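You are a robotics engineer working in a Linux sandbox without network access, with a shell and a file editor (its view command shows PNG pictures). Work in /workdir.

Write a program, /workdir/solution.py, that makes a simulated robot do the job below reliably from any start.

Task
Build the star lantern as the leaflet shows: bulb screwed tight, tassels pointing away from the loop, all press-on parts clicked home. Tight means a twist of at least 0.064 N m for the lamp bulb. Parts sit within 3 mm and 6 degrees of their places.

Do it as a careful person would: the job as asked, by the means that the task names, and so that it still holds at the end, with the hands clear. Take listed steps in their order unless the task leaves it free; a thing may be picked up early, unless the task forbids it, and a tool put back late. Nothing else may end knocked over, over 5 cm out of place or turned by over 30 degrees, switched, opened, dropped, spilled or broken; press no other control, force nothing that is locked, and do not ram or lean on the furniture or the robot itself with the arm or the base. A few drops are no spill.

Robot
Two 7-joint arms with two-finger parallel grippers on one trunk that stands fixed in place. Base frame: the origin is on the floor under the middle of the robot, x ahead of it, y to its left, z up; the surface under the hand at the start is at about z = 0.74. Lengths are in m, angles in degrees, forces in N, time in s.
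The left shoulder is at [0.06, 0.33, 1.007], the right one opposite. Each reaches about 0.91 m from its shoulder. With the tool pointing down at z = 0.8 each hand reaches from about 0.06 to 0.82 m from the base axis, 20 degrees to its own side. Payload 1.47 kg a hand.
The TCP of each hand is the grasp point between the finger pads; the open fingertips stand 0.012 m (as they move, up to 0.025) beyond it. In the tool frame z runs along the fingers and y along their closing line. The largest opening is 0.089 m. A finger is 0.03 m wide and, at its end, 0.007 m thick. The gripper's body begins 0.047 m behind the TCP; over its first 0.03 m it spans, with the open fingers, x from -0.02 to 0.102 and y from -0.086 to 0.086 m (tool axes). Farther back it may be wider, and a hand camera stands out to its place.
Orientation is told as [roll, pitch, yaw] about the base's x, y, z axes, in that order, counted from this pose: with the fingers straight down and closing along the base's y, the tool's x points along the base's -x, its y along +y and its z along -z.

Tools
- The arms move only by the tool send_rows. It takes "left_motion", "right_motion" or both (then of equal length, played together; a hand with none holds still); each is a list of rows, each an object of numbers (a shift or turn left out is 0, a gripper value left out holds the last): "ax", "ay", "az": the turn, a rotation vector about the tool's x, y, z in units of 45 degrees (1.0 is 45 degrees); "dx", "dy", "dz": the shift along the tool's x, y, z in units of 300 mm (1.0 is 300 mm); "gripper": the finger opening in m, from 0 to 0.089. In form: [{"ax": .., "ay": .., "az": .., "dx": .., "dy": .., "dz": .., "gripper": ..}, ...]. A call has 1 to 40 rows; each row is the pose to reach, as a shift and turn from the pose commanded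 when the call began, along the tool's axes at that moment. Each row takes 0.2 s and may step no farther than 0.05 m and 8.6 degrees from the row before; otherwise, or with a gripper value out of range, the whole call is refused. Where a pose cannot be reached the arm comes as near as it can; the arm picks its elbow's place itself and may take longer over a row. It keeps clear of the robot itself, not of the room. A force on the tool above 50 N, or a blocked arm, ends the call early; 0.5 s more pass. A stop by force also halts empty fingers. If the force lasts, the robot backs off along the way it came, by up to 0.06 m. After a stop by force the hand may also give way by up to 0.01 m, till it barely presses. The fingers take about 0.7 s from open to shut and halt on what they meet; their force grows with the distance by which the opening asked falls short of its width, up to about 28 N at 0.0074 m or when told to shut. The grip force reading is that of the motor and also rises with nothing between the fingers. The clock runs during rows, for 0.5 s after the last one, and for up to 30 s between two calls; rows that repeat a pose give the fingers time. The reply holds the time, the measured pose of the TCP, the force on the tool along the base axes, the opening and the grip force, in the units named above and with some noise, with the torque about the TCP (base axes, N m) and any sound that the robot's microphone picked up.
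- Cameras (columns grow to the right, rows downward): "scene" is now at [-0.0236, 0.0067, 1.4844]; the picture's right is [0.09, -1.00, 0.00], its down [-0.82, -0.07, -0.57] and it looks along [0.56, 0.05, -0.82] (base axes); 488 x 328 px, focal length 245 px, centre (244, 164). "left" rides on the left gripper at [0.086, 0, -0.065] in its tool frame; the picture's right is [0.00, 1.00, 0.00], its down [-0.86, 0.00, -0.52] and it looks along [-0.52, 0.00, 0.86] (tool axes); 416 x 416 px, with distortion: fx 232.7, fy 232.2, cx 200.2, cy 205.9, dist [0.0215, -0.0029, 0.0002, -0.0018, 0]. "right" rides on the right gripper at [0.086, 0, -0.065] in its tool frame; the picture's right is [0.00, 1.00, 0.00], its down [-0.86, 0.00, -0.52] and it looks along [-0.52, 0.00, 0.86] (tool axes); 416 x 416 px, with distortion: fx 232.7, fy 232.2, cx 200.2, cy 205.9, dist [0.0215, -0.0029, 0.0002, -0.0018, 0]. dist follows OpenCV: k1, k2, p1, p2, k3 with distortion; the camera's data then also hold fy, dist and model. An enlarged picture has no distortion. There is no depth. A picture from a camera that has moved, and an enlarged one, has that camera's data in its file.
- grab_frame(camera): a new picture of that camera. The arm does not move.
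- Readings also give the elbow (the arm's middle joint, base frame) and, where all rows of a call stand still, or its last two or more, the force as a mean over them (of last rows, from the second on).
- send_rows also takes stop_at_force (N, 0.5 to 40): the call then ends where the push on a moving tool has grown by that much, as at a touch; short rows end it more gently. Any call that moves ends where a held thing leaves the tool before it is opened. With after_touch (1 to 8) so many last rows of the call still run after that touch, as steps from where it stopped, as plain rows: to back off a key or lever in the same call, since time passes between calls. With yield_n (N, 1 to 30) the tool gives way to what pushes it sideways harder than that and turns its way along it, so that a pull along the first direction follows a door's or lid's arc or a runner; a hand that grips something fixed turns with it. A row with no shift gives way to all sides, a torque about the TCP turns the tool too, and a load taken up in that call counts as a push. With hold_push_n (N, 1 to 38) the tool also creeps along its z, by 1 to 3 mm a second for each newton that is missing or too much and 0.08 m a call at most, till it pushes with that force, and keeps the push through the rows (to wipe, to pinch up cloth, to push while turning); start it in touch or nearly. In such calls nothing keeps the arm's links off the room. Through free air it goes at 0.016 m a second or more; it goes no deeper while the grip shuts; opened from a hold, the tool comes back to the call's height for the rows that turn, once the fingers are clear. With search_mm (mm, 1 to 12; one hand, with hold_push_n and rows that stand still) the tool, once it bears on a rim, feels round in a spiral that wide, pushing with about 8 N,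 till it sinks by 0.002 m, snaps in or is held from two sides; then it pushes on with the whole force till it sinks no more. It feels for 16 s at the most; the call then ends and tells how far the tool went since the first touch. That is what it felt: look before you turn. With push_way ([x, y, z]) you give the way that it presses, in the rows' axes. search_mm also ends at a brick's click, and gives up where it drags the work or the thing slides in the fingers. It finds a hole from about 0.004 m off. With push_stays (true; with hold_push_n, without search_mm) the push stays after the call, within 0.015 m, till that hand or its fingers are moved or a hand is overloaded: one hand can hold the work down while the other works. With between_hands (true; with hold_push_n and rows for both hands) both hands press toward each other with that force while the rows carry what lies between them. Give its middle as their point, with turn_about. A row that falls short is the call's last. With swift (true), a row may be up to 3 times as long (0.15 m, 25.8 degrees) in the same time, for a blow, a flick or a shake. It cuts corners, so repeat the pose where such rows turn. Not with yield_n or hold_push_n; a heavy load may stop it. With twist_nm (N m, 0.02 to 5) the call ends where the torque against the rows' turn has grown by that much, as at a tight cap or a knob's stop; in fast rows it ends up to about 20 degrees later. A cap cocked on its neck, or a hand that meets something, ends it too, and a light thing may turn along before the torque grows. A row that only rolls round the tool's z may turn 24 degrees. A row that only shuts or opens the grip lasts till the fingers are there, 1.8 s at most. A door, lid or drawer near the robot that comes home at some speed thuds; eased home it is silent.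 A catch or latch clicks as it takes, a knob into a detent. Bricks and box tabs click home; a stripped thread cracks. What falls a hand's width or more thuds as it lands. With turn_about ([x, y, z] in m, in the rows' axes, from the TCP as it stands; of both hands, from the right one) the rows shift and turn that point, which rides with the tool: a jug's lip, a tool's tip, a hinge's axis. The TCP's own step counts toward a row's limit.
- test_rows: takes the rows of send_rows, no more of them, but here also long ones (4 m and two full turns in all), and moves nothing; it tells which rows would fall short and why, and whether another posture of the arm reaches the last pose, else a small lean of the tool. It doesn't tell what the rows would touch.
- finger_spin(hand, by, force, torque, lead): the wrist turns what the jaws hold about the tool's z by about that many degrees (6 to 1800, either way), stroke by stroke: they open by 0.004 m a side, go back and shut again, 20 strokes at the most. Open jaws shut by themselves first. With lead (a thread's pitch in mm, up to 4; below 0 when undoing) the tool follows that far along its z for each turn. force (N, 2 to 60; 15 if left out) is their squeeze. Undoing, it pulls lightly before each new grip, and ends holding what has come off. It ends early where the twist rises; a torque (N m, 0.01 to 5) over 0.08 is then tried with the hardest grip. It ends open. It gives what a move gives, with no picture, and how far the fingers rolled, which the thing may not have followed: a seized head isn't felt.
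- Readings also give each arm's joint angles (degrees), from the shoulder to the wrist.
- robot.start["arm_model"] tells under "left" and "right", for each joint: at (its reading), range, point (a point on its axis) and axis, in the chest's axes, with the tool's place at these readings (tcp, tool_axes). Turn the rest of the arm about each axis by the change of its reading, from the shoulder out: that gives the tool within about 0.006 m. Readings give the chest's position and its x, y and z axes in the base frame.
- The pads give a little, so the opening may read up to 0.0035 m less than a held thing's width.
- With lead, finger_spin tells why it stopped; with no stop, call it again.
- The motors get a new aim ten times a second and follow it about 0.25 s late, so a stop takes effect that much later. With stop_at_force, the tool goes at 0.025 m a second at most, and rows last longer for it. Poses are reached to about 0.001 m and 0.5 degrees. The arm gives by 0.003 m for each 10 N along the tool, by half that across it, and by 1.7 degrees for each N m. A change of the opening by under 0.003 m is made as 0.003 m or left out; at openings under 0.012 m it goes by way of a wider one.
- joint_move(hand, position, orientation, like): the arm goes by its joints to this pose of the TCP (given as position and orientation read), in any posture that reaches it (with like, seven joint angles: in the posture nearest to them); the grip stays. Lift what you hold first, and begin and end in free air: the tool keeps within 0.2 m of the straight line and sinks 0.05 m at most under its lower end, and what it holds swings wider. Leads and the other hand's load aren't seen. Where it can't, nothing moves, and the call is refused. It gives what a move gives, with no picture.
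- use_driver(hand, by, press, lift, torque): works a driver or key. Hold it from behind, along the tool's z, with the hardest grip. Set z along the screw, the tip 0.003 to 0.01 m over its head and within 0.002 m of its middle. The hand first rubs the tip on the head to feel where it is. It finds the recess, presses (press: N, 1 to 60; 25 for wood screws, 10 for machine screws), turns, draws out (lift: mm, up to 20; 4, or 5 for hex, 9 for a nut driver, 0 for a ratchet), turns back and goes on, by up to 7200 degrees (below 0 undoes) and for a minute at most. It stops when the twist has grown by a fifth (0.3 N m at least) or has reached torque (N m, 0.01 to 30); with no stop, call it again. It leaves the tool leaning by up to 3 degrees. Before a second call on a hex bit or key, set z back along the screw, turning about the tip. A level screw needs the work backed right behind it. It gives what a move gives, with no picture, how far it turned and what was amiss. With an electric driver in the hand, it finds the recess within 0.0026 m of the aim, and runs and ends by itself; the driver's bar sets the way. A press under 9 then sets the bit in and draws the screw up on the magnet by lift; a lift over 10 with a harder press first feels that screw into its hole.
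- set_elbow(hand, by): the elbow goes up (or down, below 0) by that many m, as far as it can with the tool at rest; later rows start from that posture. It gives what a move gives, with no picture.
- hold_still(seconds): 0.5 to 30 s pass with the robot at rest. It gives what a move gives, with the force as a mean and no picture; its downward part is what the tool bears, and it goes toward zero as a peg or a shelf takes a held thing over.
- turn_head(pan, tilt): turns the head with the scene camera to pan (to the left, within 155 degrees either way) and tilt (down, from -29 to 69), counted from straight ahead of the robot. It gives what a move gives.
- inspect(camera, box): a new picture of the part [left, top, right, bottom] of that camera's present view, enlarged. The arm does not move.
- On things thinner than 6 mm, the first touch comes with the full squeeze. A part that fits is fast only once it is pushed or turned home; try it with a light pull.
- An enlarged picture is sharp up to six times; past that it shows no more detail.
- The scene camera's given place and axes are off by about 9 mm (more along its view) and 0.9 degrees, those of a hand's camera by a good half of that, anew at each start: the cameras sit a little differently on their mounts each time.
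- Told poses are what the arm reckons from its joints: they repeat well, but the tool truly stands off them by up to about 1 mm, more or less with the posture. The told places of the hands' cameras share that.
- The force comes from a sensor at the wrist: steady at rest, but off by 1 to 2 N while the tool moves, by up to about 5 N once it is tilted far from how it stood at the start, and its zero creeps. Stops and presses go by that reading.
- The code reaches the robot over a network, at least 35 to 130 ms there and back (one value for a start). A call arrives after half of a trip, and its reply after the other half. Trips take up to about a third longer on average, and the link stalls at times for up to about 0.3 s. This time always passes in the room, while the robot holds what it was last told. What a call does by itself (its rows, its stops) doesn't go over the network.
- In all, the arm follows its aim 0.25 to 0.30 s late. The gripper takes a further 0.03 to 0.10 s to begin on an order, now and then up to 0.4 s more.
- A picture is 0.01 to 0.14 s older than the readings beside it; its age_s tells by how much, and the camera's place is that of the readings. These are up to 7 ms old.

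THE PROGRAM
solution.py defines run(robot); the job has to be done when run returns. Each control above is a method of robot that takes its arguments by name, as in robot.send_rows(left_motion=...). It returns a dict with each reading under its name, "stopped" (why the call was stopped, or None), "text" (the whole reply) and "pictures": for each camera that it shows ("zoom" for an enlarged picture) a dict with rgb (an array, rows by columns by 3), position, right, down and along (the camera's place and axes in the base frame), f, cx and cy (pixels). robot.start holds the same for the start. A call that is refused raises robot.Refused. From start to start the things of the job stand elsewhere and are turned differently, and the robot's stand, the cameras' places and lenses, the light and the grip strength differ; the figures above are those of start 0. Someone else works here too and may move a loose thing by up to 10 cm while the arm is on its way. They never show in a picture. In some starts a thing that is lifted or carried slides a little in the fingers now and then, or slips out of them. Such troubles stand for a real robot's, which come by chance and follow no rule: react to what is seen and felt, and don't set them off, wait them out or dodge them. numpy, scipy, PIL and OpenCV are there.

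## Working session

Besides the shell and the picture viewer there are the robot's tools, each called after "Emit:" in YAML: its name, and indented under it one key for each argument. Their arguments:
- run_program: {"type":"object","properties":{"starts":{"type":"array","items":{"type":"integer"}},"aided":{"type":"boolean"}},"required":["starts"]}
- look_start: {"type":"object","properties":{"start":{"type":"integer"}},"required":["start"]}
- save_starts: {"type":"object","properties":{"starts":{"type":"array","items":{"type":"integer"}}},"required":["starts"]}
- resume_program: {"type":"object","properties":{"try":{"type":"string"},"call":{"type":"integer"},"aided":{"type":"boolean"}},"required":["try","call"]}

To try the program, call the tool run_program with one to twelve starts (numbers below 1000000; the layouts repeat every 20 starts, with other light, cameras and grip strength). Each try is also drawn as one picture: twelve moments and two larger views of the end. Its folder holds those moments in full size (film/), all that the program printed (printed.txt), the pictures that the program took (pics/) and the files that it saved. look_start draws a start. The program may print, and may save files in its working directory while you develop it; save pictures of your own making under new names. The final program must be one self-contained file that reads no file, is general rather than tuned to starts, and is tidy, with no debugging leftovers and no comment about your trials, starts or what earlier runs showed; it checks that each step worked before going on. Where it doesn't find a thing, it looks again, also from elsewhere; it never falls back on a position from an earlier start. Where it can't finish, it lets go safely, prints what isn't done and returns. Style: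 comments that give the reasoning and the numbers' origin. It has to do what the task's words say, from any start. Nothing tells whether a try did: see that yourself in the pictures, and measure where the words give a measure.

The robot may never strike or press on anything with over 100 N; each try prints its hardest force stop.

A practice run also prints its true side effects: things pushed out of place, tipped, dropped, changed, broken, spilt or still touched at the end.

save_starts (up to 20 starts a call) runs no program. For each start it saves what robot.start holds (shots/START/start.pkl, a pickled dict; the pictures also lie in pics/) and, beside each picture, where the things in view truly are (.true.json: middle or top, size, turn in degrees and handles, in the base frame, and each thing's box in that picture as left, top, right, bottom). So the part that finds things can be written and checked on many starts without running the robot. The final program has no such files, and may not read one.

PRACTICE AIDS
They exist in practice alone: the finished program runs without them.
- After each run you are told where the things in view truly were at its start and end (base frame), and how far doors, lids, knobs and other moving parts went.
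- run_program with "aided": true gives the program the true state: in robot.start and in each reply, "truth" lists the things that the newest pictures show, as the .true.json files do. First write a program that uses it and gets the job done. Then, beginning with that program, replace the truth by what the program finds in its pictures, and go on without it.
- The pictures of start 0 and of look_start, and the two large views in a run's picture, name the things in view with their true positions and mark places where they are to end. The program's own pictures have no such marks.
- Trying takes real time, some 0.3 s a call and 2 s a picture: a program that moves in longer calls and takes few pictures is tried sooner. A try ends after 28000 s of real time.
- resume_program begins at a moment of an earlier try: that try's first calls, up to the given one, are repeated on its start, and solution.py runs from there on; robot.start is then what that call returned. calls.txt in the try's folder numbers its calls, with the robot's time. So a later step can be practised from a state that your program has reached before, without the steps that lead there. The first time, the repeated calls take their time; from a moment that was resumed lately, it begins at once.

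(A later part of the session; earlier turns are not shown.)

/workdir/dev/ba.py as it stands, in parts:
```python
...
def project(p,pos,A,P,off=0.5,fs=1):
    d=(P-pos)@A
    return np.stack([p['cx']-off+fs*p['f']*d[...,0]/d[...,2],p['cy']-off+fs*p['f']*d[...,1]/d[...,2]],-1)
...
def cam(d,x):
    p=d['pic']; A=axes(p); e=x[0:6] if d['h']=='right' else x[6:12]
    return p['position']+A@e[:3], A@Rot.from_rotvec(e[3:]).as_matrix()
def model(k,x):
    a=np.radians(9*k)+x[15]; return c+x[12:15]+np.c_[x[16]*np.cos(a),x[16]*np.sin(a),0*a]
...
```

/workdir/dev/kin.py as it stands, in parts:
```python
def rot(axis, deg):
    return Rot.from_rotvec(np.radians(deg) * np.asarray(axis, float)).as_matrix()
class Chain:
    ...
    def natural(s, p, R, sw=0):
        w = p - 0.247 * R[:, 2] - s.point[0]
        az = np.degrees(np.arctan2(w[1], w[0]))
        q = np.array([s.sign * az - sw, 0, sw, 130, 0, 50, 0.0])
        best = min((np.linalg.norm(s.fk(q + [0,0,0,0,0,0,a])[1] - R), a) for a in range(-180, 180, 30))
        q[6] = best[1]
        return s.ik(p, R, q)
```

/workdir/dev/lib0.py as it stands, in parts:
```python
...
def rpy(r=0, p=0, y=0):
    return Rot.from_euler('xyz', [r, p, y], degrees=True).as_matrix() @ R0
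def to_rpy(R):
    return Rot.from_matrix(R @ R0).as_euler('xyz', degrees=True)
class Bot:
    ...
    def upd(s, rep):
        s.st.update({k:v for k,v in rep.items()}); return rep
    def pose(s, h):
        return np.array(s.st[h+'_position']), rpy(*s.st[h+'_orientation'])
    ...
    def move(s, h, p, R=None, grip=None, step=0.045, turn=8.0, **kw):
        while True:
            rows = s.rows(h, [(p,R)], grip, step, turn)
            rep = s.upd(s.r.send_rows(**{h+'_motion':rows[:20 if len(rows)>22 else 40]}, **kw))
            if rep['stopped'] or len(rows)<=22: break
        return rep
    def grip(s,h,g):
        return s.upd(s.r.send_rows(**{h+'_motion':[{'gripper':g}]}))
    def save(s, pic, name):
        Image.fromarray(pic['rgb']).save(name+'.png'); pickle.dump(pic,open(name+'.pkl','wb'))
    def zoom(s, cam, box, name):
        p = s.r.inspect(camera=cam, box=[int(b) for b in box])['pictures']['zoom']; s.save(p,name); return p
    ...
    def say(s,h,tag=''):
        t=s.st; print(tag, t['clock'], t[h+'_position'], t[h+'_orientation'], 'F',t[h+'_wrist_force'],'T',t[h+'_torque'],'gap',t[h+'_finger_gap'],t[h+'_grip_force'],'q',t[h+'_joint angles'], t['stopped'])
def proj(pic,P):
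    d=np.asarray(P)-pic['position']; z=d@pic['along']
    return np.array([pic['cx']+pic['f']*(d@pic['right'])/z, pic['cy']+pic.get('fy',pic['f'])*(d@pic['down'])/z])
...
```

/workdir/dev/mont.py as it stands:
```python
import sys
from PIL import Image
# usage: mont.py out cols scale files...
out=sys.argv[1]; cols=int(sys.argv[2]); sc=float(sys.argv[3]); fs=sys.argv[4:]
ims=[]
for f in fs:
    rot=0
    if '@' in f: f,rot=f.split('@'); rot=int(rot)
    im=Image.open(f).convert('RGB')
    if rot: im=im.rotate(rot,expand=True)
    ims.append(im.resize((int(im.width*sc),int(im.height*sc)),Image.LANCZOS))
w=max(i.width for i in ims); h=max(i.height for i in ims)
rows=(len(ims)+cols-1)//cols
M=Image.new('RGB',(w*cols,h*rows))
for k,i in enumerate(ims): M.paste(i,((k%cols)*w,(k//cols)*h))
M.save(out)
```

```bash
cd /workdir; cat > dev/ov.py <<'EOF'
src=open('dev/ba.py').read().split('x=np.zeros(17)')[0]; exec(src)
x=pickle.load(open('dev/x.pkl','rb')); x[16]=0.138
def refine(d):
    p=d['pic']; pos,A=cam(d,x)
    O=[(dd['pic'],o) for dd,o in obs if np.linalg.norm(dd['pic']['position']-p['position'])<0.002 and dd['h']==d['h']]
    f=lambda e:np.concatenate([((project(pp,pos+e[:3],Rot.from_rotvec(e[3:]).as_matrix()@A,model(o[:,0],x))-o[:,1:3])*(250/pp['f'])**0.5).ravel() for pp,o in O])
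    e=least_squares(f,np.zeros(6),x_scale=0.01,loss='soft_l1',f_scale=0.1).x
    return pos+e[:3],Rot.from_rotvec(e[3:]).as_matrix()@A
Rz=Rot.from_rotvec([0,0,x[15]]).as_matrix()
def circ(cx,cy,z,r):
    a=np.linspace(0,2*np.pi,24,endpoint=False); return np.c_[cx+r*np.cos(a),cy+r*np.sin(a),z+0*a]@Rz.T+c+x[12:15]
M=[]
for k,(col,top) in enumerate([(0,39),(12,33),(0,21),(18,39),(6,27)]):
    a=np.radians(72*k); X,Y=0.125*np.cos(a),0.125*np.sin(a)
    M+=[circ(X,Y,top/1e3-0.001,0.0025),circ(X,Y,top/1e3,0.0),circ(X,Y,col/1e3,0.0025)]
    if col: M+=[circ(X,Y,col/1e3,0.0065),circ(X,Y,0,0.0065)]
for s in (1,-1): M+=[circ(-0.127,s*0.028,0,0.0028),circ(-0.127,s*0.028,0.008,0.0028)]
M+=[circ(0,0,0.02,0.0105),circ(0,0,0.02,0.0072),circ(0,0,0,0.0105),circ(0,0,0.006,0.021),circ(0,0,0.006,0.018),circ(0,0,0,0.021),circ(0,0,0,0.146)]
ims=[]
for d in data:
    if d['tag'][:4] in('post','sock') and d['h']=='right':
        p=d['pic']; pos,A=refine(d); im=cv2.resize(p['rgb'],None,fx=2,fy=2,interpolation=cv2.INTER_CUBIC)
        for u,v in project(p,pos,A,np.concatenate(M)): cv2.circle(im,(int((2*u+.5)*16),int((2*v+.5)*16)),12,(255,0,255),-1,cv2.LINE_AA,4)
        ims.append(im[176:-176,176:-176])
Image.fromarray(np.vstack([np.hstack(ims[i:i+4]) for i in (0,4,8)])).save('pics/m.png')
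EOF
python3 dev/ov.py >/dev/null
```

```text
(no output)
```

View /workdir/pics/m.png

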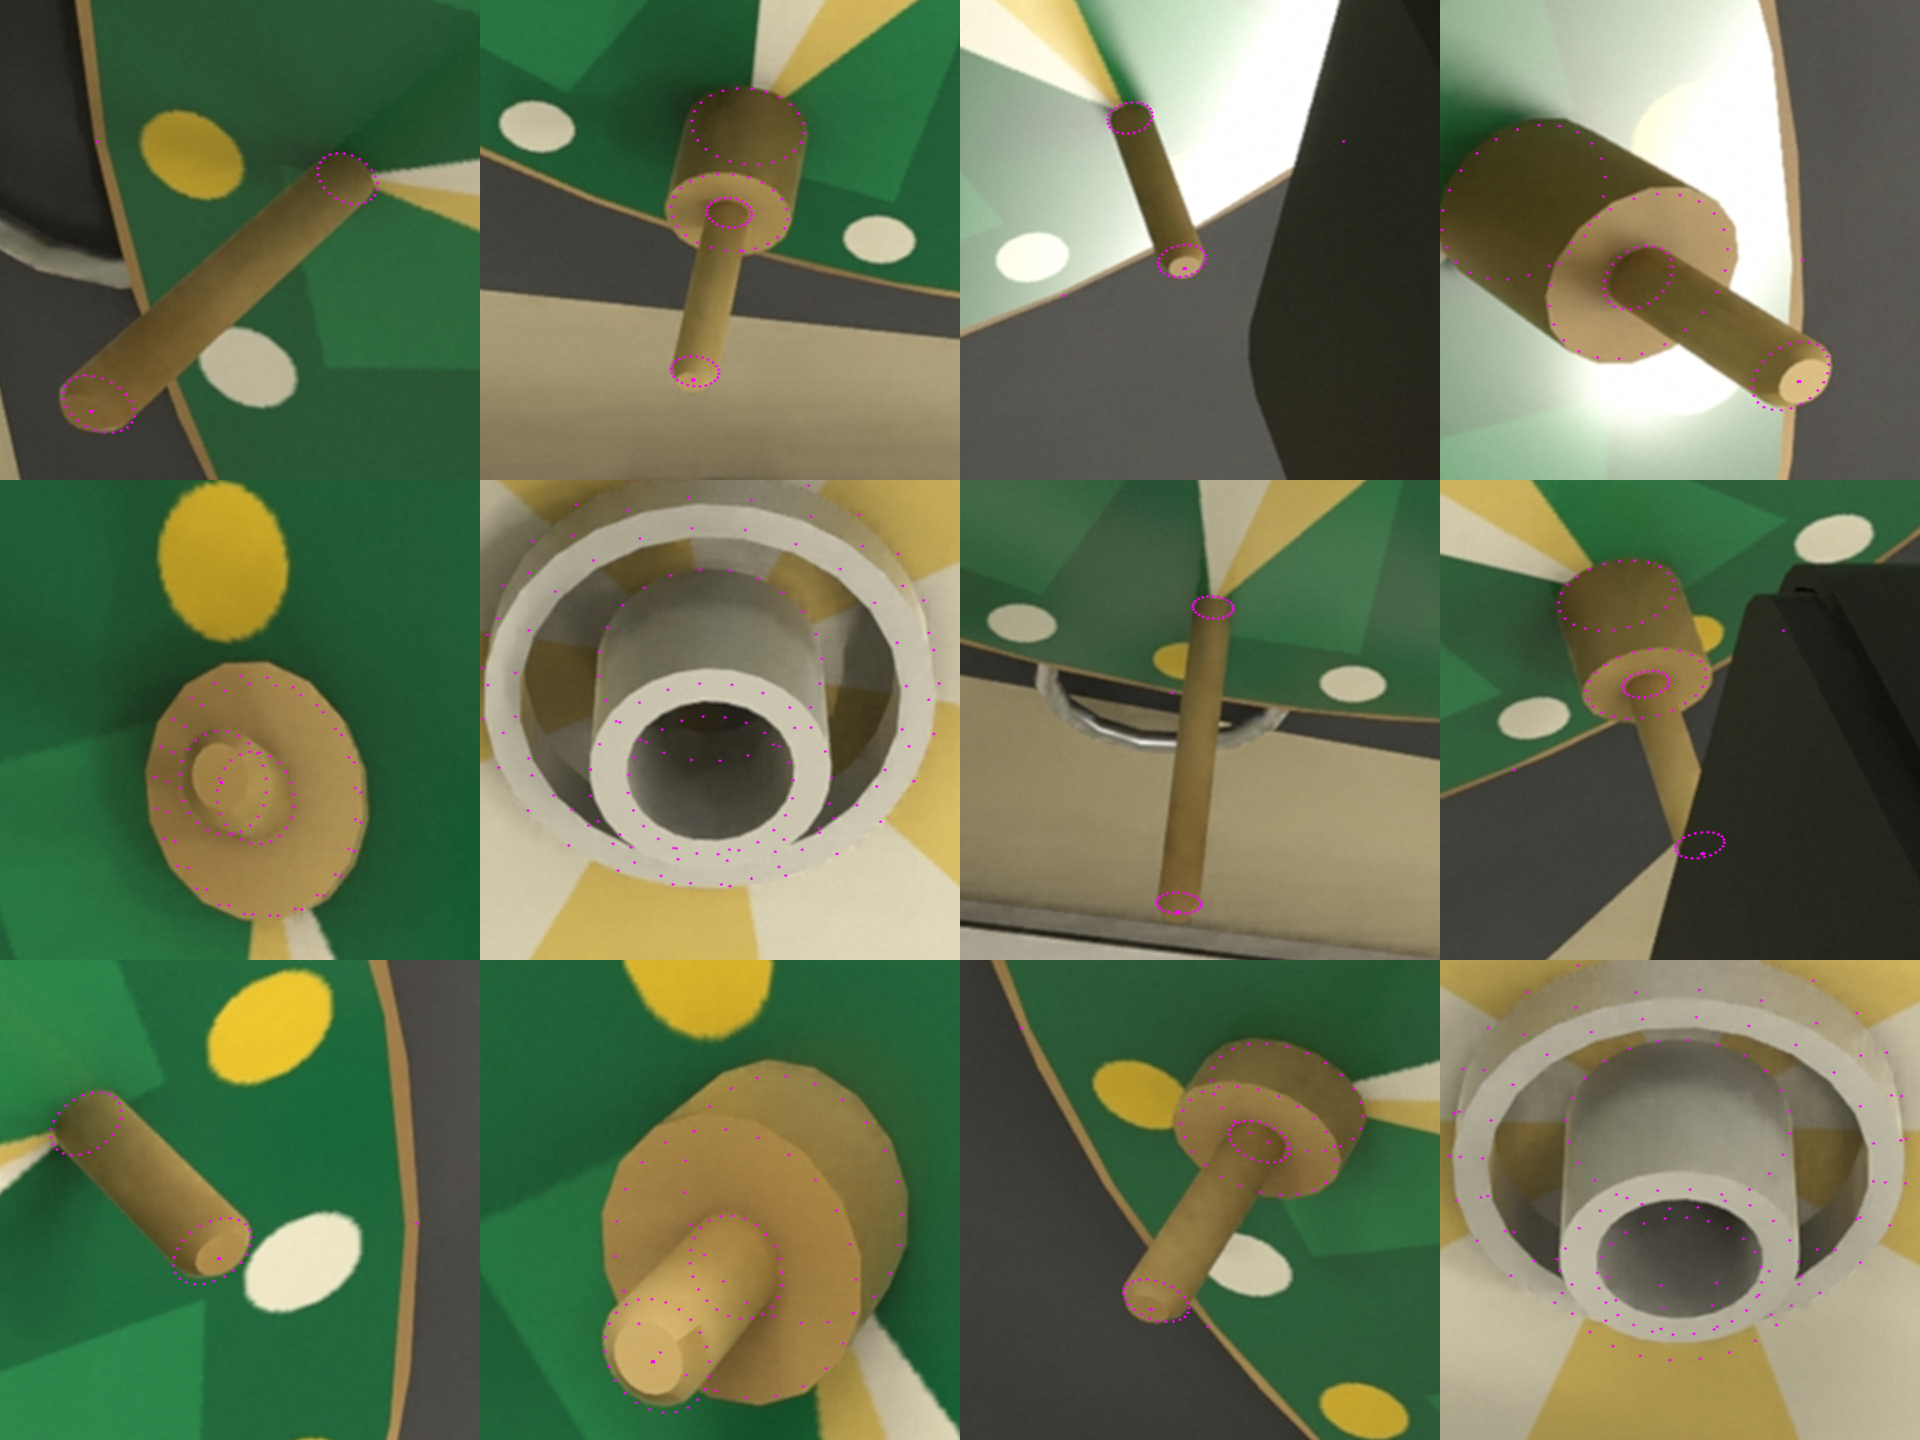

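```bash
cd /workdir
cat > dev/vis0.py <<'EOF'
import cv2
from scipy.spatial import ConvexHull
from scipy.optimize import least_squares
MM = 0.001
def frame(p=(0, 0, 0), R=np.eye(3)):
    T = np.eye(4); T[:3, :3] = R; T[:3, 3] = p
    return T
def apply(T, P):
    return np.asarray(P) @ T[:3, :3].T + T[:3, 3]
inv = np.linalg.inv
def ring(r, z, n=24, x=0, y=0):
    a = np.arange(n) * 2 * np.pi / n
    return np.c_[x + r * np.cos(a), y + r * np.sin(a), np.full(n, z)] * MM
def lathe(*profile, x=0, y=0):
    return np.vstack([ring(r, z, x=x, y=y) for r, z in profile])
def box(x, y, z):
    return np.array([(a, b, c) for a in x for b in y for c in z]) * MM
def star(n, outer, inner, z0, z1):
    h = np.pi / n
    kite = [(0, 0), (inner, -h), (outer, 0), (inner, h)]
    return [np.array([(r * np.cos(a + 2 * h * k), r * np.sin(a + 2 * h * k), z) for r, a in kite for z in (z0, z1)]) * MM for k in range(n)]
class Shape:
    def __init__(self, *pieces):
        self.pieces = pieces; self.planes = []; rows = []
        for k, V in enumerate(pieces):
            hull = ConvexHull(V); eq = hull.equations
            self.planes.append(np.unique(eq.round(7), axis=0))
            for s, (corners, others) in enumerate(zip(hull.simplices, hull.neighbors)):
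                for i, o in enumerate(others):
                    if o > s and eq[s, :3] @ eq[o, :3] < 0.9999:
                        a, b = V[np.delete(corners, i)]
                        length = np.linalg.norm(b - a); n = int(np.ceil(length / 0.0012))
                        rows += [np.r_[a + (b - a) * t, (b - a) / length, eq[s, :3], eq[o, :3], k] for t in (np.arange(n) + 0.5) / n]
        rows = np.array(rows)
        self.P, self.along, self.n1, self.n2, self.piece = rows[:, :3], rows[:, 3:6], rows[:, 6:9], rows[:, 9:12], rows[:, 12]
        self.sharp = (self.n1 * self.n2).sum(1) < 0.5
    def hides(self, P, eye, piece=None):
        hidden = np.zeros(len(P), bool)
        for k, eq in enumerate(self.planes):
            d0 = P @ eq[:, :3].T + eq[:, 3] - 5e-5; slope = (eye - P) @ eq[:, :3].T
            t = -d0 / np.where(np.abs(slope) < 1e-12, 1e-12, slope)
            enter = np.where(slope < 0, t, 0).max(1).clip(0); leave = np.where(slope >= 0, t, 1).min(1)
            hidden |= (enter < leave) & (piece != k)
        return hidden
    def outline(self, eye):
        f1, f2 = ((eye - self.P) * self.n1).sum(1) > 0, ((eye - self.P) * self.n2).sum(1) > 0
        i = np.flatnonzero((f1 != f2) | (f1 & self.sharp))
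        i = i[~self.hides(self.P[i], eye, self.piece[i])]
        return self.P[i], self.along[i]
class View:
    def __init__(self, pic, mount=np.zeros(6)):
        self.rgb = pic['rgb'].astype(np.float32); self.f = pic['f']; self.c = np.array([pic['cx'], pic['cy']]) - 0.5
        self.told = frame(pic['position'], Rot.from_matrix(np.c_[pic['right'], pic['down'], pic['along']]).as_matrix())
        self.T = self.told @ nudge(mount)
    def project(self, P):
        d = (P - self.T[:3, 3]) @ self.T[:3, :3]
        return self.c + self.f * d[..., :2] / d[..., 2:]
    def sample(self, uv):
        uv = uv.astype(np.float32)
        return cv2.remap(self.rgb, uv[..., 0], uv[..., 1], cv2.INTER_CUBIC, borderMode=cv2.BORDER_REPLICATE)
    def ground(self, uv, z):
        d = np.c_[(np.reshape(uv,(-1,2)) - self.c) / self.f, np.ones(np.size(uv)//2)] @ self.T[:3, :3].T
        return self.T[:3, 3] + d * ((z - self.T[2, 3]) / d[:, 2:])
def nudge(x):
    return frame(x[:3], Rot.from_rotvec(x[3:]).as_matrix())
def edges(view, shape, T, reach):
    P, along = shape.outline(apply(inv(T), view.T[:3, 3]))
    uv = view.project(apply(T, P)); t = view.project(apply(T, P + 1e-4 * along)) - uv
    ok = (uv > 3).all(1) & (uv < np.array(view.rgb.shape[1::-1]) - 4).all(1)
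    P, uv, t = P[ok], uv[ok], t[ok] / np.linalg.norm(t[ok], axis=1)[:, None]
    n = t[:, ::-1] * [1, -1]
    s = np.arange(-reach - 2, reach + 2.1, 0.5)
    prof = sum(view.sample(uv[:, None] + n[:, None] * s[:, None] + k * t[:, None]) for k in (-1, 0, 1)) / 3
    g = np.linalg.norm(prof[:, 3:] - prof[:, :-3], axis=2); s = (s[3:] + s[:-3]) / 2
    peak = (g[:, 1:-1] > g[:, 2:]) & (g[:, 1:-1] >= g[:, :-2])
    i = (np.sqrt(g[:, 1:-1]) * peak * np.exp(-(s[1:-1] / reach) ** 2)).argmax(1) + 1; r = np.arange(len(i))
    a, b, c = g[r, i - 1], g[r, i], g[r, i + 1]
    off = s[i] + 0.25 * np.clip((a - c) / (a - 2 * b + c - 1e-9), -1, 1)
    return P, n, uv + n * off[:, None], np.clip((b - 4) / 12, 0, 1) * peak[r, i - 1]
def fit(views, shape, T, sigma, reaches=(10, 6, 4, 3, 2)):
    sigma = np.array(sigma, float); x = np.zeros(6)
    for reach in reaches:
        E = [edges(v, shape, T @ nudge(x * sigma), reach) for v in views]
        def miss(x):
            U = T @ nudge(x * sigma)
            return np.concatenate([((v.project(apply(U, P)) - q) * n).sum(1) for v, (P, n, q, _) in zip(views, E)])
        w0 = np.concatenate([e[3] for e in E])
        for _ in range(4):
            r = miss(x); J = np.array([miss(x + 1e-3 * e) - r for e in np.eye(6)]).T / 1e-3
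            w = w0 / (1 + (r / (0.25 * reach)) ** 2) ** 2 / (0.5*reach) ** 2
            x = x - np.linalg.solve(J.T @ (J * w[:, None]) + np.eye(6), J.T @ (w * r) + x)
    return T @ nudge(x * sigma), float(np.mean(w0 * np.exp(-(miss(x) / 1.2) ** 2)))
def draw(view, items, sc=2):
    im = cv2.resize(view.rgb.astype(np.uint8), None, fx=sc, fy=sc, interpolation=cv2.INTER_CUBIC)
    for shape, T in items:
        P, _ = shape.outline(apply(inv(T), view.T[:3, 3]))
        for u, v in view.project(apply(T, P)):
            if abs(u)<5000 and abs(v)<5000: cv2.circle(im, (int(((u + .5) * sc - .5) * 16), int(((v + .5) * sc - .5) * 16)), 12, (0, 255, 255), -1, cv2.LINE_AA, 4)
    return im
EOF
cat > dev/meas.py <<'EOF'
exec(open('dev/lib0.py').read()); exec(open('dev/kin.py').read()); exec(open('dev/vis0.py').read())
np.set_printoptions(precision=4,suppress=True,linewidth=150)
x=pickle.load(open('dev/x.pkl','rb'))
V=lambda n,m=x[:6]: View(pickle.load(open(f'runs/006_start0/{n}.pkl','rb')),m)
Z=(0,0,1)
flat=[.003,.003,1e-5,1e-5,1e-5,0.1]
def tune(v,mk,par,T,sig,it=3):
    par=np.array(par,float)
    T,sc=fit([v],mk(par),T,sig)
    for _ in range(it):
        for i in range(len(par)):
            best=(-1,)
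            for d in (-1,-.5,-.2,0,.2,.5,1):
                q=par.copy(); q[i]+=d
                try: U,s=fit([v],mk(q),T,sig,(3,2))
                except Exception: continue
                if s>best[0]: best=(s,q,U)
            sc,par,T=best
    return par,T,sc
ims=[]
def go(name,mk,par,T,sig,v=None):
    v=v or V(name); par,T,sc=tune(v,mk,par,T,sig); print(name,par,T[:3,3],Rot.from_matrix(T[:3,:3]).as_euler('xyz',degrees=True),round(sc,2)); ims.append(draw(v,[(mk(par),T)],1.5))
go('ros',lambda p:Shape(*star(12,p[0],p[1],0,p[2]),lathe((p[3],p[2]+.1),(p[3]*.8,p[2]+2.5),(1,16))),[15,12.5,12,6.5],frame((0.534,-0.336,0.74),rot(Z,105)),flat)
go('bead',lambda p:Shape(lathe((p[0],0),(p[0],p[1])),lathe((p[2],p[1]+.1),(p[2],p[1]+.12))),[6.8,18,2.9],frame((0.642,-0.13,0.74)),flat)
go('star',lambda p:Shape(*star(5,p[0],p[1],p[2],p[3])),[24,11,5,14],frame((0.462,-0.232,0.74),rot(Z,30)),flat)
v=V('cup'); c=v.ground((416-286/1.15,416-190/1.15),0.744)[0]; c[2]=0.74
go('cup',lambda p:Shape(lathe((p[0],0),(p[0],p[1])),lathe((p[2],p[1]+.1),(p[2],p[3])),lathe((p[4],p[3]+.1),(p[4],p[3]+.12))),[19,4,12.5,20,7.5],frame(c),flat)
R=rot(Z,95)@rot((0,1,0),-90)
go('bulb',lambda p:Shape(lathe((p[0],0),(p[1],p[2]),(p[1],p[3])),lathe((p[4],p[3]+.1),(12.5,p[5]),(12.5,p[6]),(p[7],p[8]),(p[9],46))),[4,6.6,3,17,9,23,38,9.5,43.5,4],frame(np.array((0.364,-0.147,0.7525))-R[:,2]*0.023,R),[1e-5,.003,.003,.1,1e-5,1e-5])
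v=V('tassel'); c=v.ground((416-(878-478)/1.15,416-248/1.15),0.753)[0]; c[2]=0.74
def tas(p): return Shape(lathe((p[0],0),(p[0],p[1])),box((8,p[2]),(-p[3],p[3]),(p[4],p[5])),box((p[2]+.1,p[6]),(-p[7],p[7]),(p[8],p[9])))
go('tassel',tas,[9,13,20,3,5,11,31,7,1,15],frame(c,rot(Z,80)),[.003,.003,1e-5,1e-5,.03,.1])
Image.fromarray(np.vstack([np.hstack(ims[i:i+3]) for i in (0,3)])[::-1,::-1]).save('pics/m.png')
EOF
time python3 dev/meas.py
```

```text
ros [16.  13.5 11.8  6.9] [ 0.5339 -0.3356  0.74  ] [ -0.      0.    104.849] 0.82
bead [ 7.  18.2  2.9] [ 0.6403 -0.1294  0.74  ] [-0.      0.      2.1907] 0.85
star [23.5 12.   2.8 13.8] [ 0.4607 -0.2339  0.74  ] [ 0.      0.     29.3254] 0.88
cup [19.7  4.7 13.  19.3  7.7] [ 0.5662 -0.1247  0.74  ] [-0.      0.      1.1824] 0.75
bulb [ 4.   6.6  2.8 17.4  9.  22.8 38.2  9.7 43.7  4.7] [ 0.3601 -0.1243  0.7525] [-179.628  -90.     -84.76 ] 0.83
tassel [ 9.  12.8 21.2  3.7  4.5 10.5 31.2  6.5 -1.5 13.8] [ 0.3081 -0.12    0.74  ] [-0.1367 -3.9523 86.2355] 0.75
real	0m17.293s
user	0m17.086s
sys	0m0.214s
```

View /workdir/pics/m.png

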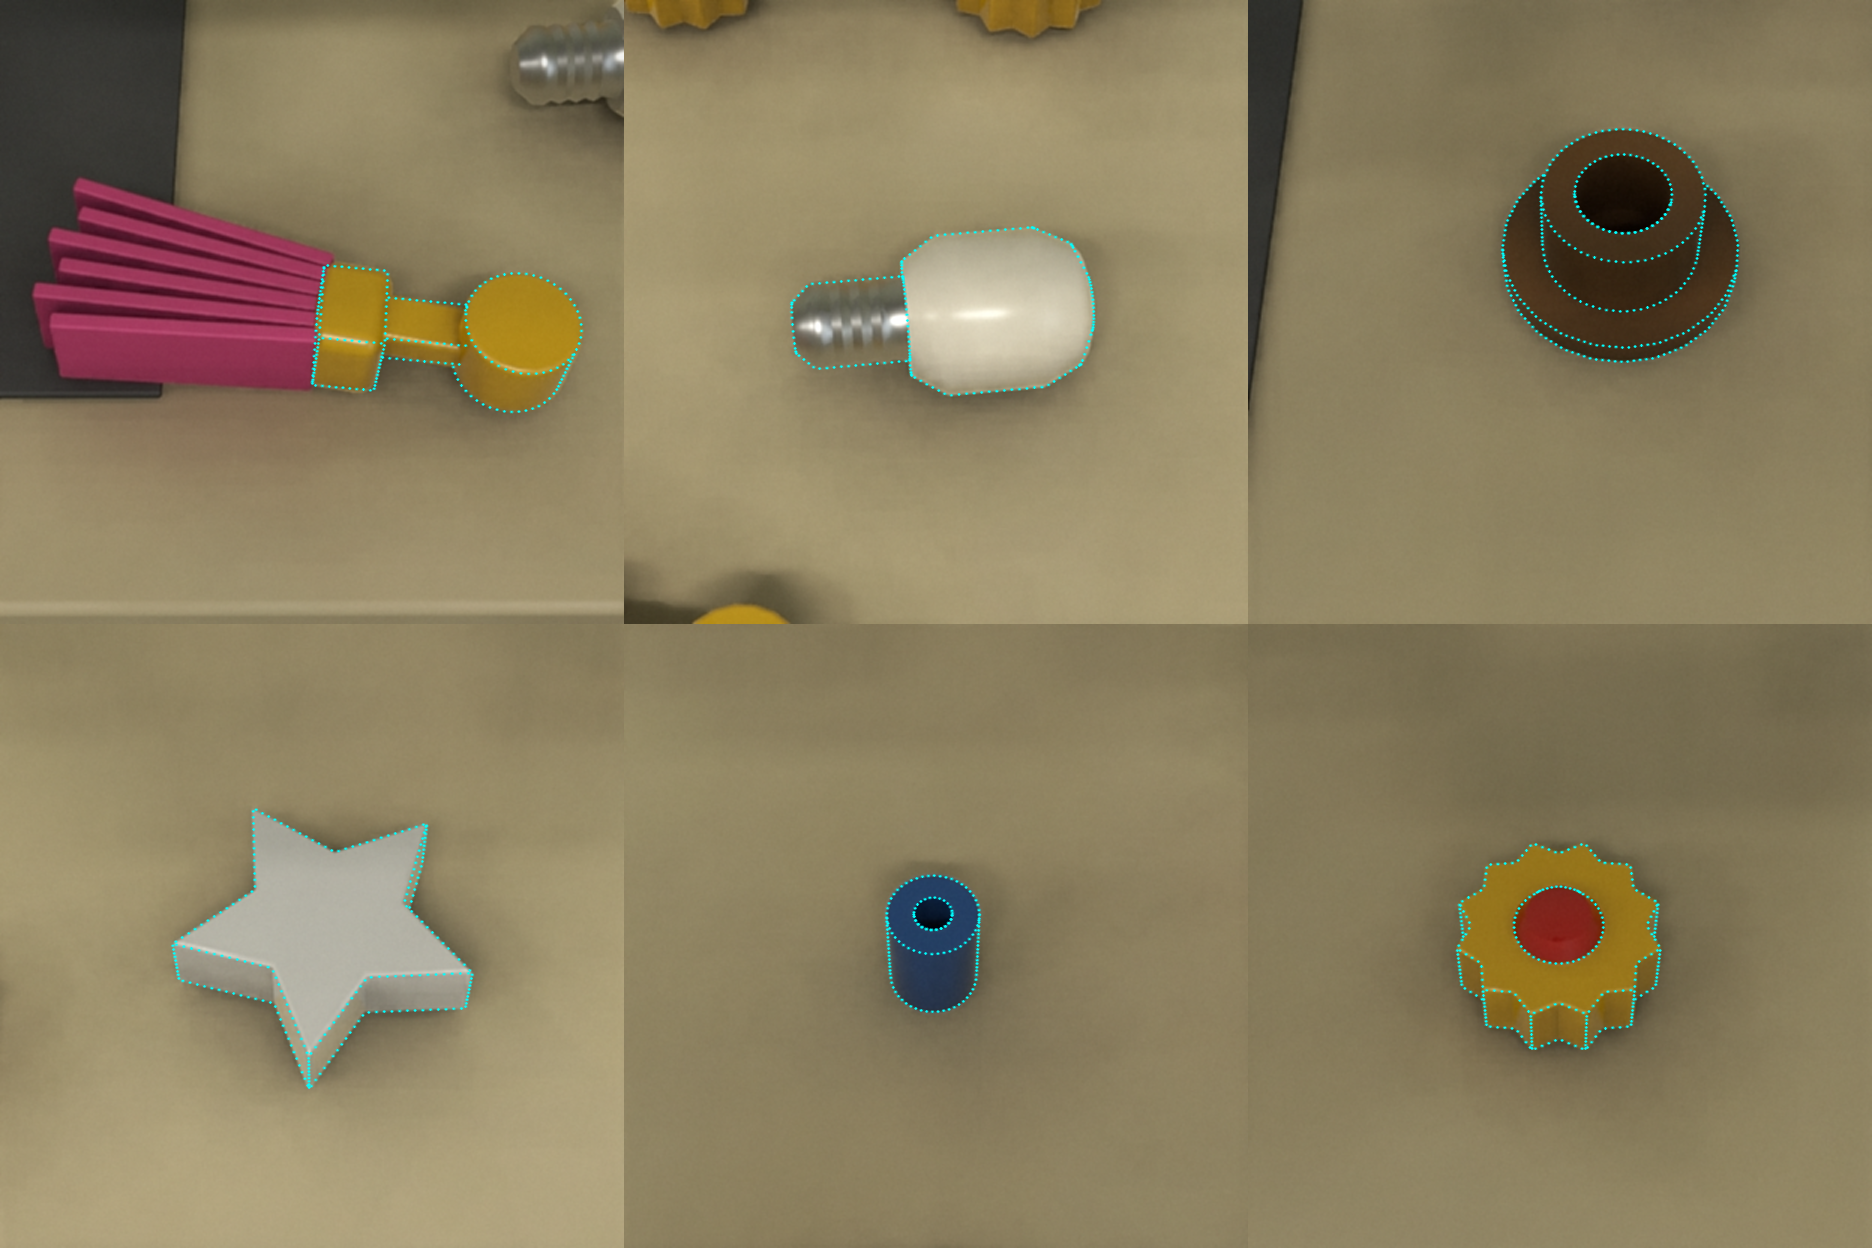

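```bash
cd /workdir
cat > dev/exp0.py <<'EOF'
Z=(0,0,1); UP=np.array([0,0,1.])
def tip(g): return .012+np.sqrt(.055**2-(.035465-(.0889-g)/2)**2)-.04204
class X(Bot):
    def __init__(s,robot):
        super().__init__(robot)
        m=pickle.load(open('/workdir/shots/0/start.pkl','rb'))['arm_model']
        s.C={h:Chain(m[h],np.array([0,0,1.007])) for h in ('left','right')}
        if 'left_position' not in s.st: s.upd(robot.hold_still(seconds=0.5))
    def jm(s,h,p,R):
        c=s.C[h]; best=None
        for sw in (0,20,-20,40,-40,60,-60):
            q=c.natural(np.array(p),R,sw)
            if q is None: continue
            m=np.minimum(q-c.range[:,0],c.range[:,1]-q).min()
            sc=min(m,25)-abs(sw)*0.1
            if best is None or sc>best[0]: best=(sc,q)
        rep=s.upd(s.r.joint_move(hand=h,position=[float(x) for x in p],orientation=[float(x) for x in to_rpy(R)],like=[float(x) for x in best[1]]))
        s.say(h,'jm'); return rep
    def go(s,h,p,R=None,tag='go',**kw):
        rep=s.move(h,p,R,**kw); s.tell(h,rep,tag); return rep
    def tell(s,h,rep,tag):
        t=s.st; print(tag,t['clock'],t[h+'_position'],t[h+'_orientation'],'F',t[h+'_wrist_force'],'T',t[h+'_torque'],'gap',t[h+'_finger_gap'],t[h+'_grip_force'],rep['stopped'])
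        for l in rep['text'].split('\n'):
            if not l.startswith(('clock','left_','right_','chest','head','left joints','right joints')): print('    >',l)
    def send(s,h,rows,tag='',**kw):
        rep=s.upd(s.r.send_rows(**{h+'_motion':rows},**kw)); s.tell(h,rep,tag); return rep
    def truth(s,*names):
        r=s.r.grab_frame(camera='scene')
        for t in r.get('truth',[]):
            if any(n in t['name'] for n in names): print('   truth',t['name'],t['centre'],t['yaw'],t['tilt'],t['foot_top_z'])
    def hand(s,h,name):
        s.zoom(h,[120,150,280,310],name)
    def scene(s,P,name,w=25):
        p=s.r.grab_frame(camera='scene')['pictures']['scene']; u,v=proj(p,P); s.zoom('scene',[u-w*1.5,v-w,u+w*1.5,v+w],name)
EOF
cat > dev/mk.sh <<'EOF'
cat dev/lib0.py dev/kin.py dev/vis0.py dev/exp0.py - > solution.py
EOF
bash dev/mk.sh <<'EOF'
def run(robot):
    b=X(robot); h='right'
    b.jm('left',[0.40,0.45,1.0],rpy(0,0,-90))
    b.jm(h,[0.42,-0.32,0.85],rpy(0,0,90)); b.grip(h,0.03)
    b.go(h,[0.42,-0.32,0.775],rpy(0,0,90))
    b.go(h,[0.42,-0.32,0.755],rpy(0,0,90),'touch',step=0.002,stop_at_force=3)
    b.go(h,[0.42,-0.32,0.90],rpy(0,0,90),grip=0.04)
    u=rot(Z,95.6)[:,0]; tp=np.array([0.3601,-0.1243,0.7525])
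    R=rpy(0,-25,95.6); Cn=tp-u*0.047; Cn[2]=0.742
    p=Cn-R@[0.015,0,tip(0.025)]
    b.jm(h,p+UP*0.08,R); b.hand(h,'a')
    b.go(h,p+UP*0.02,R); b.go(h,p,R,step=0.005,stop_at_force=5)
    b.send(h,[{'gripper':0.02}],'close'); b.hand(h,'b')
    p,R=b.pose(h); tipin=R.T@(tp-p)
    b.go(h,p+UP*0.08,R); b.hand(h,'c')
    R2=rpy(0,65,22+180); cup=np.array([0.5662,-0.1247,0.76])
    b.jm(h,cup+UP*0.08-R2@tipin,R2)
    b.go(h,cup+UP*0.01-R2@tipin,R2); b.go(h,cup+UP*0.005-R2@tipin,R2); b.hand(h,'d'); b.scene(cup,'e'); b.truth('bulb')
    b.go(h,cup-UP*0.02-R2@tipin,R2,'insert',step=0.002,stop_at_force=3); b.hand(h,'f')
    b.send(h,[{'gripper':0.04}],'open')
    p,R=b.pose(h); b.go(h,p+UP*0.08-R[:,2]*0.02,R); b.truth('bulb'); b.scene(cup,'g')
EOF
```

```text
(no output)
```

Emit:
run_program:
  starts: [0]
  aided: true

```text
start 0: the program crashed; ended at 24 s after 15 calls; force stops 0; side effects: star bulb is still touched; picture: runs/010_start0/film.png
truly, at the start (base frame, m): lantern back middle [0.529, 0.1, 0.766], turned -90.0 degrees; star slat middle [0.49, 0.31, 0.757], turned 4.0 degrees; star slat middle [0.51, 0.364, 0.757], turned -1.0 degrees; star slat middle [0.487, 0.415, 0.757], turned 0.0 degrees; star slat middle [0.475, 0.458, 0.757], turned -5.0 degrees; star slat middle [0.449, 0.521, 0.757], turned -5.0 degrees; spacer bead middle [0.642, -0.13, 0.749], turned -30.0 degrees; rosette middle [0.338, 0.037, 0.75], turned -17.0 degrees; rosette middle [0.448, -0.099, 0.748], turned -77.0 degrees; rosette middle [0.594, -0.211, 0.748], turned -70.0 degrees; rosette middle [0.446, -0.164, 0.748], turned 123.0 degrees; rosette middle [0.534, -0.336, 0.748], turned 105.0 degrees; lamp bulb middle [0.364, -0.147, 0.752], turned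 95.0 degrees; lamp shade middle [0.675, -0.239, 0.764], turned -62.0 degrees; centre star middle [0.462, -0.232, 0.747], turned 11.0 degrees; tassel middle [0.312, -0.089, 0.75], turned 170.0 degrees
truly, at the end (base frame, m): lantern back middle [0.529, 0.1, 0.766], turned -90.0 degrees; star slat middle [0.49, 0.31, 0.757], turned 4.0 degrees; star slat middle [0.51, 0.364, 0.757], turned -1.0 degrees; star slat middle [0.487, 0.415, 0.757], turned 0.0 degrees; star slat middle [0.475, 0.458, 0.757], turned -5.0 degrees; star slat middle [0.449, 0.521, 0.757], turned -5.0 degrees; spacer bead middle [0.642, -0.13, 0.749], turned -30.0 degrees; rosette middle [0.338, 0.037, 0.75], turned -17.0 degrees; rosette middle [0.448, -0.099, 0.748], turned -77.0 degrees; rosette middle [0.594, -0.211, 0.748], turned -70.0 degrees; rosette middle [0.446, -0.164, 0.748], turned 123.0 degrees; lamp bulb middle [0.362, -0.148, 0.832], turned 11.0 degrees; lamp shade middle [0.675, -0.239, 0.764], turned -62.0 degrees; centre star middle [0.462, -0.232, 0.747], turned 11.0 degrees; tassel middle [0.312, -0.089, 0.75], turned 170.0 degrees; tassel middle [0.335, -0.416, 0.749], turned -123.0 degrees
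03] [0.1, 0.2, -90.0] F [0.0, 0.1, -0.4] T [-0.01, -0.01, 0.0] gap 0.0888 0.0 q [-18.5, -22.5, -0.6, 133.6, -0.5, 68.8, 71.0] None
jm 10.3 [0.42, -0.3201, 0.8495] [-0.2, 0.0, 89.9] F [-0.1, 0.1, 0.1] T [-0.02, -0.02, 0.0] gap 0.0888 0.1 q [2.3, -10.0, -0.8, 149.2, -0.1, 40.6, 91.8] None
go 12.5 [0.42, -0.3201, 0.7756] [0.3, 0.0, 89.9] F [0.0, -0.1, 0.1] T [0.02, -0.01, 0.0] gap 0.0304 0.1 None
touch 14.6 [0.4198, -0.32, 0.7649] [0.2, 0.0, 89.9] F [-0.2, 0.0, 0.4] T [0.01, 0.0, 0.01] gap 0.0304 0.0 stopped in row 8 (right hand): the force on the tool changed by as much as was asked; the commanded pose now lies on the row's line, as far along as the tool got
    > stopped in row 8 (right hand): the force on the tool changed by as much as was asked; the commanded pose now lies on the row's line, as far along as the tool got
go 16.1 [0.419, -0.3196, 0.8999] [-0.1, 0.0, 90.4] F [0.2, 0.1, -0.2] T [0.0, 0.03, 0.0] gap 0.0396 0.0 None
jm 17.7 [0.3642, -0.1681, 0.8506] [0.2, -24.9, 95.6] F [-0.4, -0.2, -0.3] T [0.06, -0.06, -0.01] gap 0.0396 0.1 q [18.2, -14.4, -1.2, 155.7, 39.0, 40.6, 70.9] None
go 18.8 [0.3651, -0.1682, 0.7914] [0.0, -25.1, 95.7] F [-0.2, -0.2, 0.0] T [0.04, -0.05, 0.0] gap 0.0396 0.0 None
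go 20.4 [0.3642, -0.1674, 0.7703] [-0.1, -25.0, 95.7] F [-0.3, 0.1, -0.1] T [0.01, -0.05, 0.01] gap 0.0396 0.0 None
close 21.6 [0.3643, -0.1681, 0.7703] [-0.1, -25.0, 95.3] F [-0.1, 0.1, -0.2] T [0.02, -0.05, 0.01] gap 0.0248 17.9 None
go 23.3 [0.3636, -0.1681, 0.8504] [-0.2, -24.9, 95.6] F [-0.1, 0.0, -0.4] T [0.02, -0.04, 0.01] gap 0.0248 15.3 None
Traceback (most recent call last):
  File "solution.py", line 239, in run
    b.jm(h,cup+UP*0.08-R2@tipin,R2)
    ~~~~^^^^^^^^^^^^^^^^^^^^^^^^^^^
  File "solution.py", line 205, in jm
    rep=s.upd(s.r.joint_move(hand=h,position=[float(x) for x in p],orientation=[float(x) for x in to_rpy(R)],like=[float(x) for x in best[1]]))
              ~~~~~~~~~~~~~~^^^^^^^^^^^^^^^^^^^^^^^^^^^^^^^^^^^^^^^^^^^^^^^^^^^^^^^^^^^^^^^^^^^^^^^^^^^^^^^^^^^^^^^^^^^^^^^^^^^^^^^^^^^^^^^^^^
Refused: it found no way there; nothing moved
```

```bash
cd /workdir; cat > dev/t.py <<'EOF'
exec(open('dev/lib0.py').read()); exec(open('dev/kin.py').read())
np.set_printoptions(precision=1,suppress=True)
d=pickle.load(open('shots/0/start.pkl','rb'))
c=Chain(d['arm_model']['right'],np.array([0,0,1.007]))
for phi in (-30,22,60,90,120):
  for pt in (30,45,65):
    R=rpy(0,pt,phi+180); p=np.array([0.566,-0.125,0.80])
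    print(phi,pt,[c.natural(p,R,sw) for sw in (-30,0,30)])
EOF
python3 dev/t.py; R=runs/010_start0;python3 dev/mont.py pics/m.png 3 1 $R/{a,b,c}.png
```

```text
-30 30 [array([ 55.9,  25.5, -30. , 123.8, -37.1,  22.3,  93.2]), array([ 27.3,  22.8,   0. , 121.5, -55.8,  30.5, 105.2]), array([ -0.1,  26.2,  30. , 120. , -68.7,  40.2, 111.7])]
-30 45 [array([ 59.6,  27.2, -30. , 123.5, -69.1,  28.7, 126.2]), array([ 32.3,  24.2,   0. , 122.5, -79.7,  39.5, 130.1]), array([  5.2,  27.5,  30. , 122.1, -88. ,  50.6, 131.4])]
-30 65 [array([ 67.7,  34.1, -30. , 122.8, -86.5,  45.3, 150.3]), array([ 40.4,  30.1,   0. , 122.9, -95.3,  59. , 150.1]), array([  13. ,   34. ,   30. ,  123.4, -103.4,   72.6,  148.1])]
22 30 [array([ 59.7,  26.4, -30. , 126.4,  83.2,   6.1, -67.8]), array([ 22.1,  20.9,   0. , 136.5,   0.4,  -7.4,  -0.3]), array([-15.6,  26.4,  30. , 126.4, -83.2,   6.1,  67.9])]
22 45 [array([  55.5,   25.5,  -30. ,  123.3,  156.3,   11.6, -143.7]), array([ 22.1,  27.1,   0. , 142.6,   0.1, -34.7,  -0. ]), array([ -11.3,   25.5,   30. ,  123.3, -156. ,   11.7,  143.5])]
22 65 [array([ 50. ,  49.2, -30. , 140.8,  -3.3, -70. ,  24.3]), array([ 22.1,  43.6,   0. , 140.9,   0.1, -69.5,   0. ]), array([ -5.8,  49.2,  30. , 140.7,   3.4, -70.1, -24.2])]
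60 30 [array([  48.2,   24.5,  -30. ,  123.8,   75.4,   30.5, -103.2]), array([ 20.5,  21.2,   0. , 125.1,  63.6,  20.8, -97.5]), array([ -8.6,  23.7,  30. , 127.8,  43.7,  12.2, -84.5])]
60 45 [array([  44. ,   24.5,  -30. ,  126.9,  101.4,   39.6, -129.9]), array([  16.3,   21.6,    0. ,  126.4,   96.9,   29.5, -132. ]), array([ -11.3,   24.7,   30. ,  126. ,   91.7,   19.2, -133.2])]
60 65 [array([  36.6,   29.1,  -30. ,  131.3,  119.6,   63.4, -150.3]), array([   7.8,   25.8,    0. ,  130.1,  115. ,   52.2, -155.9]), array([ -20.7,   29.7,   30. ,  128.8,  111.1,   40.5, -161.3])]
90 30 [array([  40.5,   29.5,  -30. ,  113.9,   61.6,   51. , -120.8]), array([  13.9,   25.8,    0. ,  115.5,   47.4,   41.3, -113.3]), array([ -14. ,   28.9,   30. ,  117.5,   28.4,   33.7, -101.3])]
90 45 [array([  34.4,   32.6,  -30. ,  113.7,   75.9,   63. , -134.9]), array([   8.3,   28.8,    0. ,  114.7,   64.2,   51. , -130.7]), array([ -18.5,   32.1,   30. ,  116.4,   49.1,   40.2, -123. ])]
90 65 [array([  26.5,   41. ,  -30. ,  111.2,   89.2,   83.6, -147. ]), array([   1. ,   36.5,    0. ,  111.7,   77. ,   68.4, -145.5]), array([ -25. ,   40.7,   30. ,  112.9,   62.7,   54. , -140.6])]
120 30 [array([  36.1,   38.1,  -30. ,   98.6,   50. ,   69.8, -137.8]), array([  11.8,   33.9,    0. ,  100.3,   33.1,   60.5, -128.5]), array([ -13.5,   37.7,   30. ,  101.7,   13.1,   54.8, -116. ])]
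120 45 [array([  29.1,   45.3,  -30. ,   91.3,   59.6,   85. , -144.1]), array([   6.6,   40.8,    0. ,   93.1,   42.7,   73.3, -136.3]), array([ -17. ,   44.8,   30. ,   94.8,   22.9,   64.8, -124.9])]
120 65 [array([  20.7,   57.6,  -30. ,   79.9,   71.4,  105.3, -147.5]), array([   0.9,   52.8,    0. ,   81.6,   52.4,   91.1, -141.3]), array([ -20.1,   57.1,   30. ,   83.6,   31.6,   79.7, -131.1])]
```

View /workdir/pics/m.png

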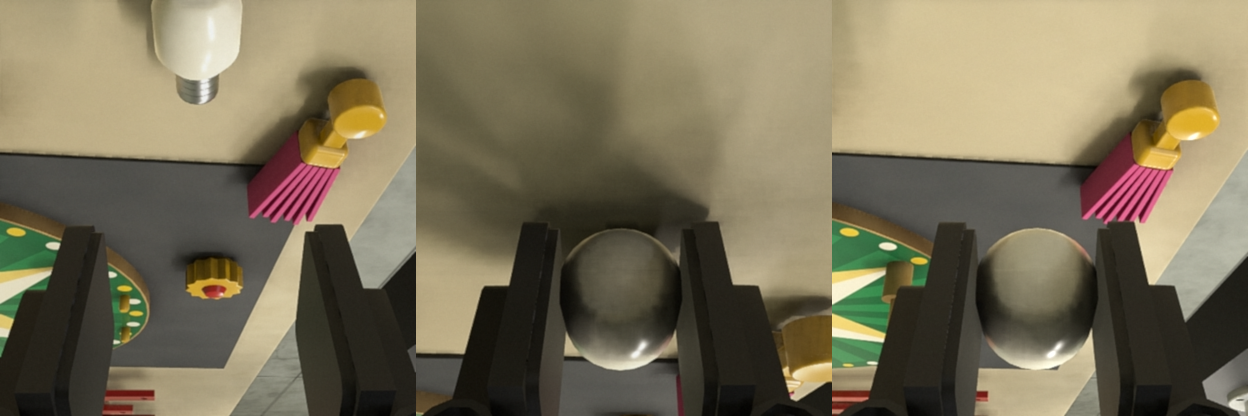

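```bash
cd /workdir; tail -4 runs/010_start0/calls.txt; bash dev/mk.sh <<'EOF'
def run(robot):
    b=X(robot); h='right'
    tp=np.array([0.3601,-0.1243,0.7525]); tipin=rpy(0,-25,95.5).T@(tp-[0.3643,-0.1681,0.7703])
    R2=rpy(0,65,70+180); cup=np.array([0.5662,-0.1247,0.76])
    b.go(h,[0.5,-0.18,0.88],rpy(0,0,180)); b.go(h,[0.52,-0.16,0.88],rpy(0,0,250)); b.say(h)
    b.go(h,cup+UP*0.06-R2@tipin,R2); b.say(h)
    b.go(h,cup+UP*0.01-R2@tipin,R2); b.go(h,cup+UP*0.005-R2@tipin,R2); b.hand(h,'d'); b.scene(cup,'e'); b.truth('bulb')
    b.go(h,cup-UP*0.02-R2@tipin,R2,'insert',step=0.002,stop_at_force=3); b.hand(h,'f')
    b.send(h,[{'gripper':0.04}],'open')
    p,R=b.pose(h); b.go(h,p+UP*0.08-R[:,2]*0.02,R); b.truth('bulb'); b.scene(cup,'g')
    R=rpy(0,0,250); p=cup+UP*(0.017+tip(0.025)-0.008)
    b.go(h,p+UP*0.06,R); b.go(h,p+UP*0.03,R); b.hand(h,'h'); b.go(h,p,R,step=0.01); b.send(h,[{'gripper':0.02}],'close'); b.hand(h,'i'); b.truth('bulb')
    b.go(h,p+UP*0.07,R); b.hand(h,'j'); b.truth('bulb')
EOF
```

```text
11 21.6 s send_rows
12 21.7 s inspect
13 23.3 s send_rows
14 23.4 s inspect
```

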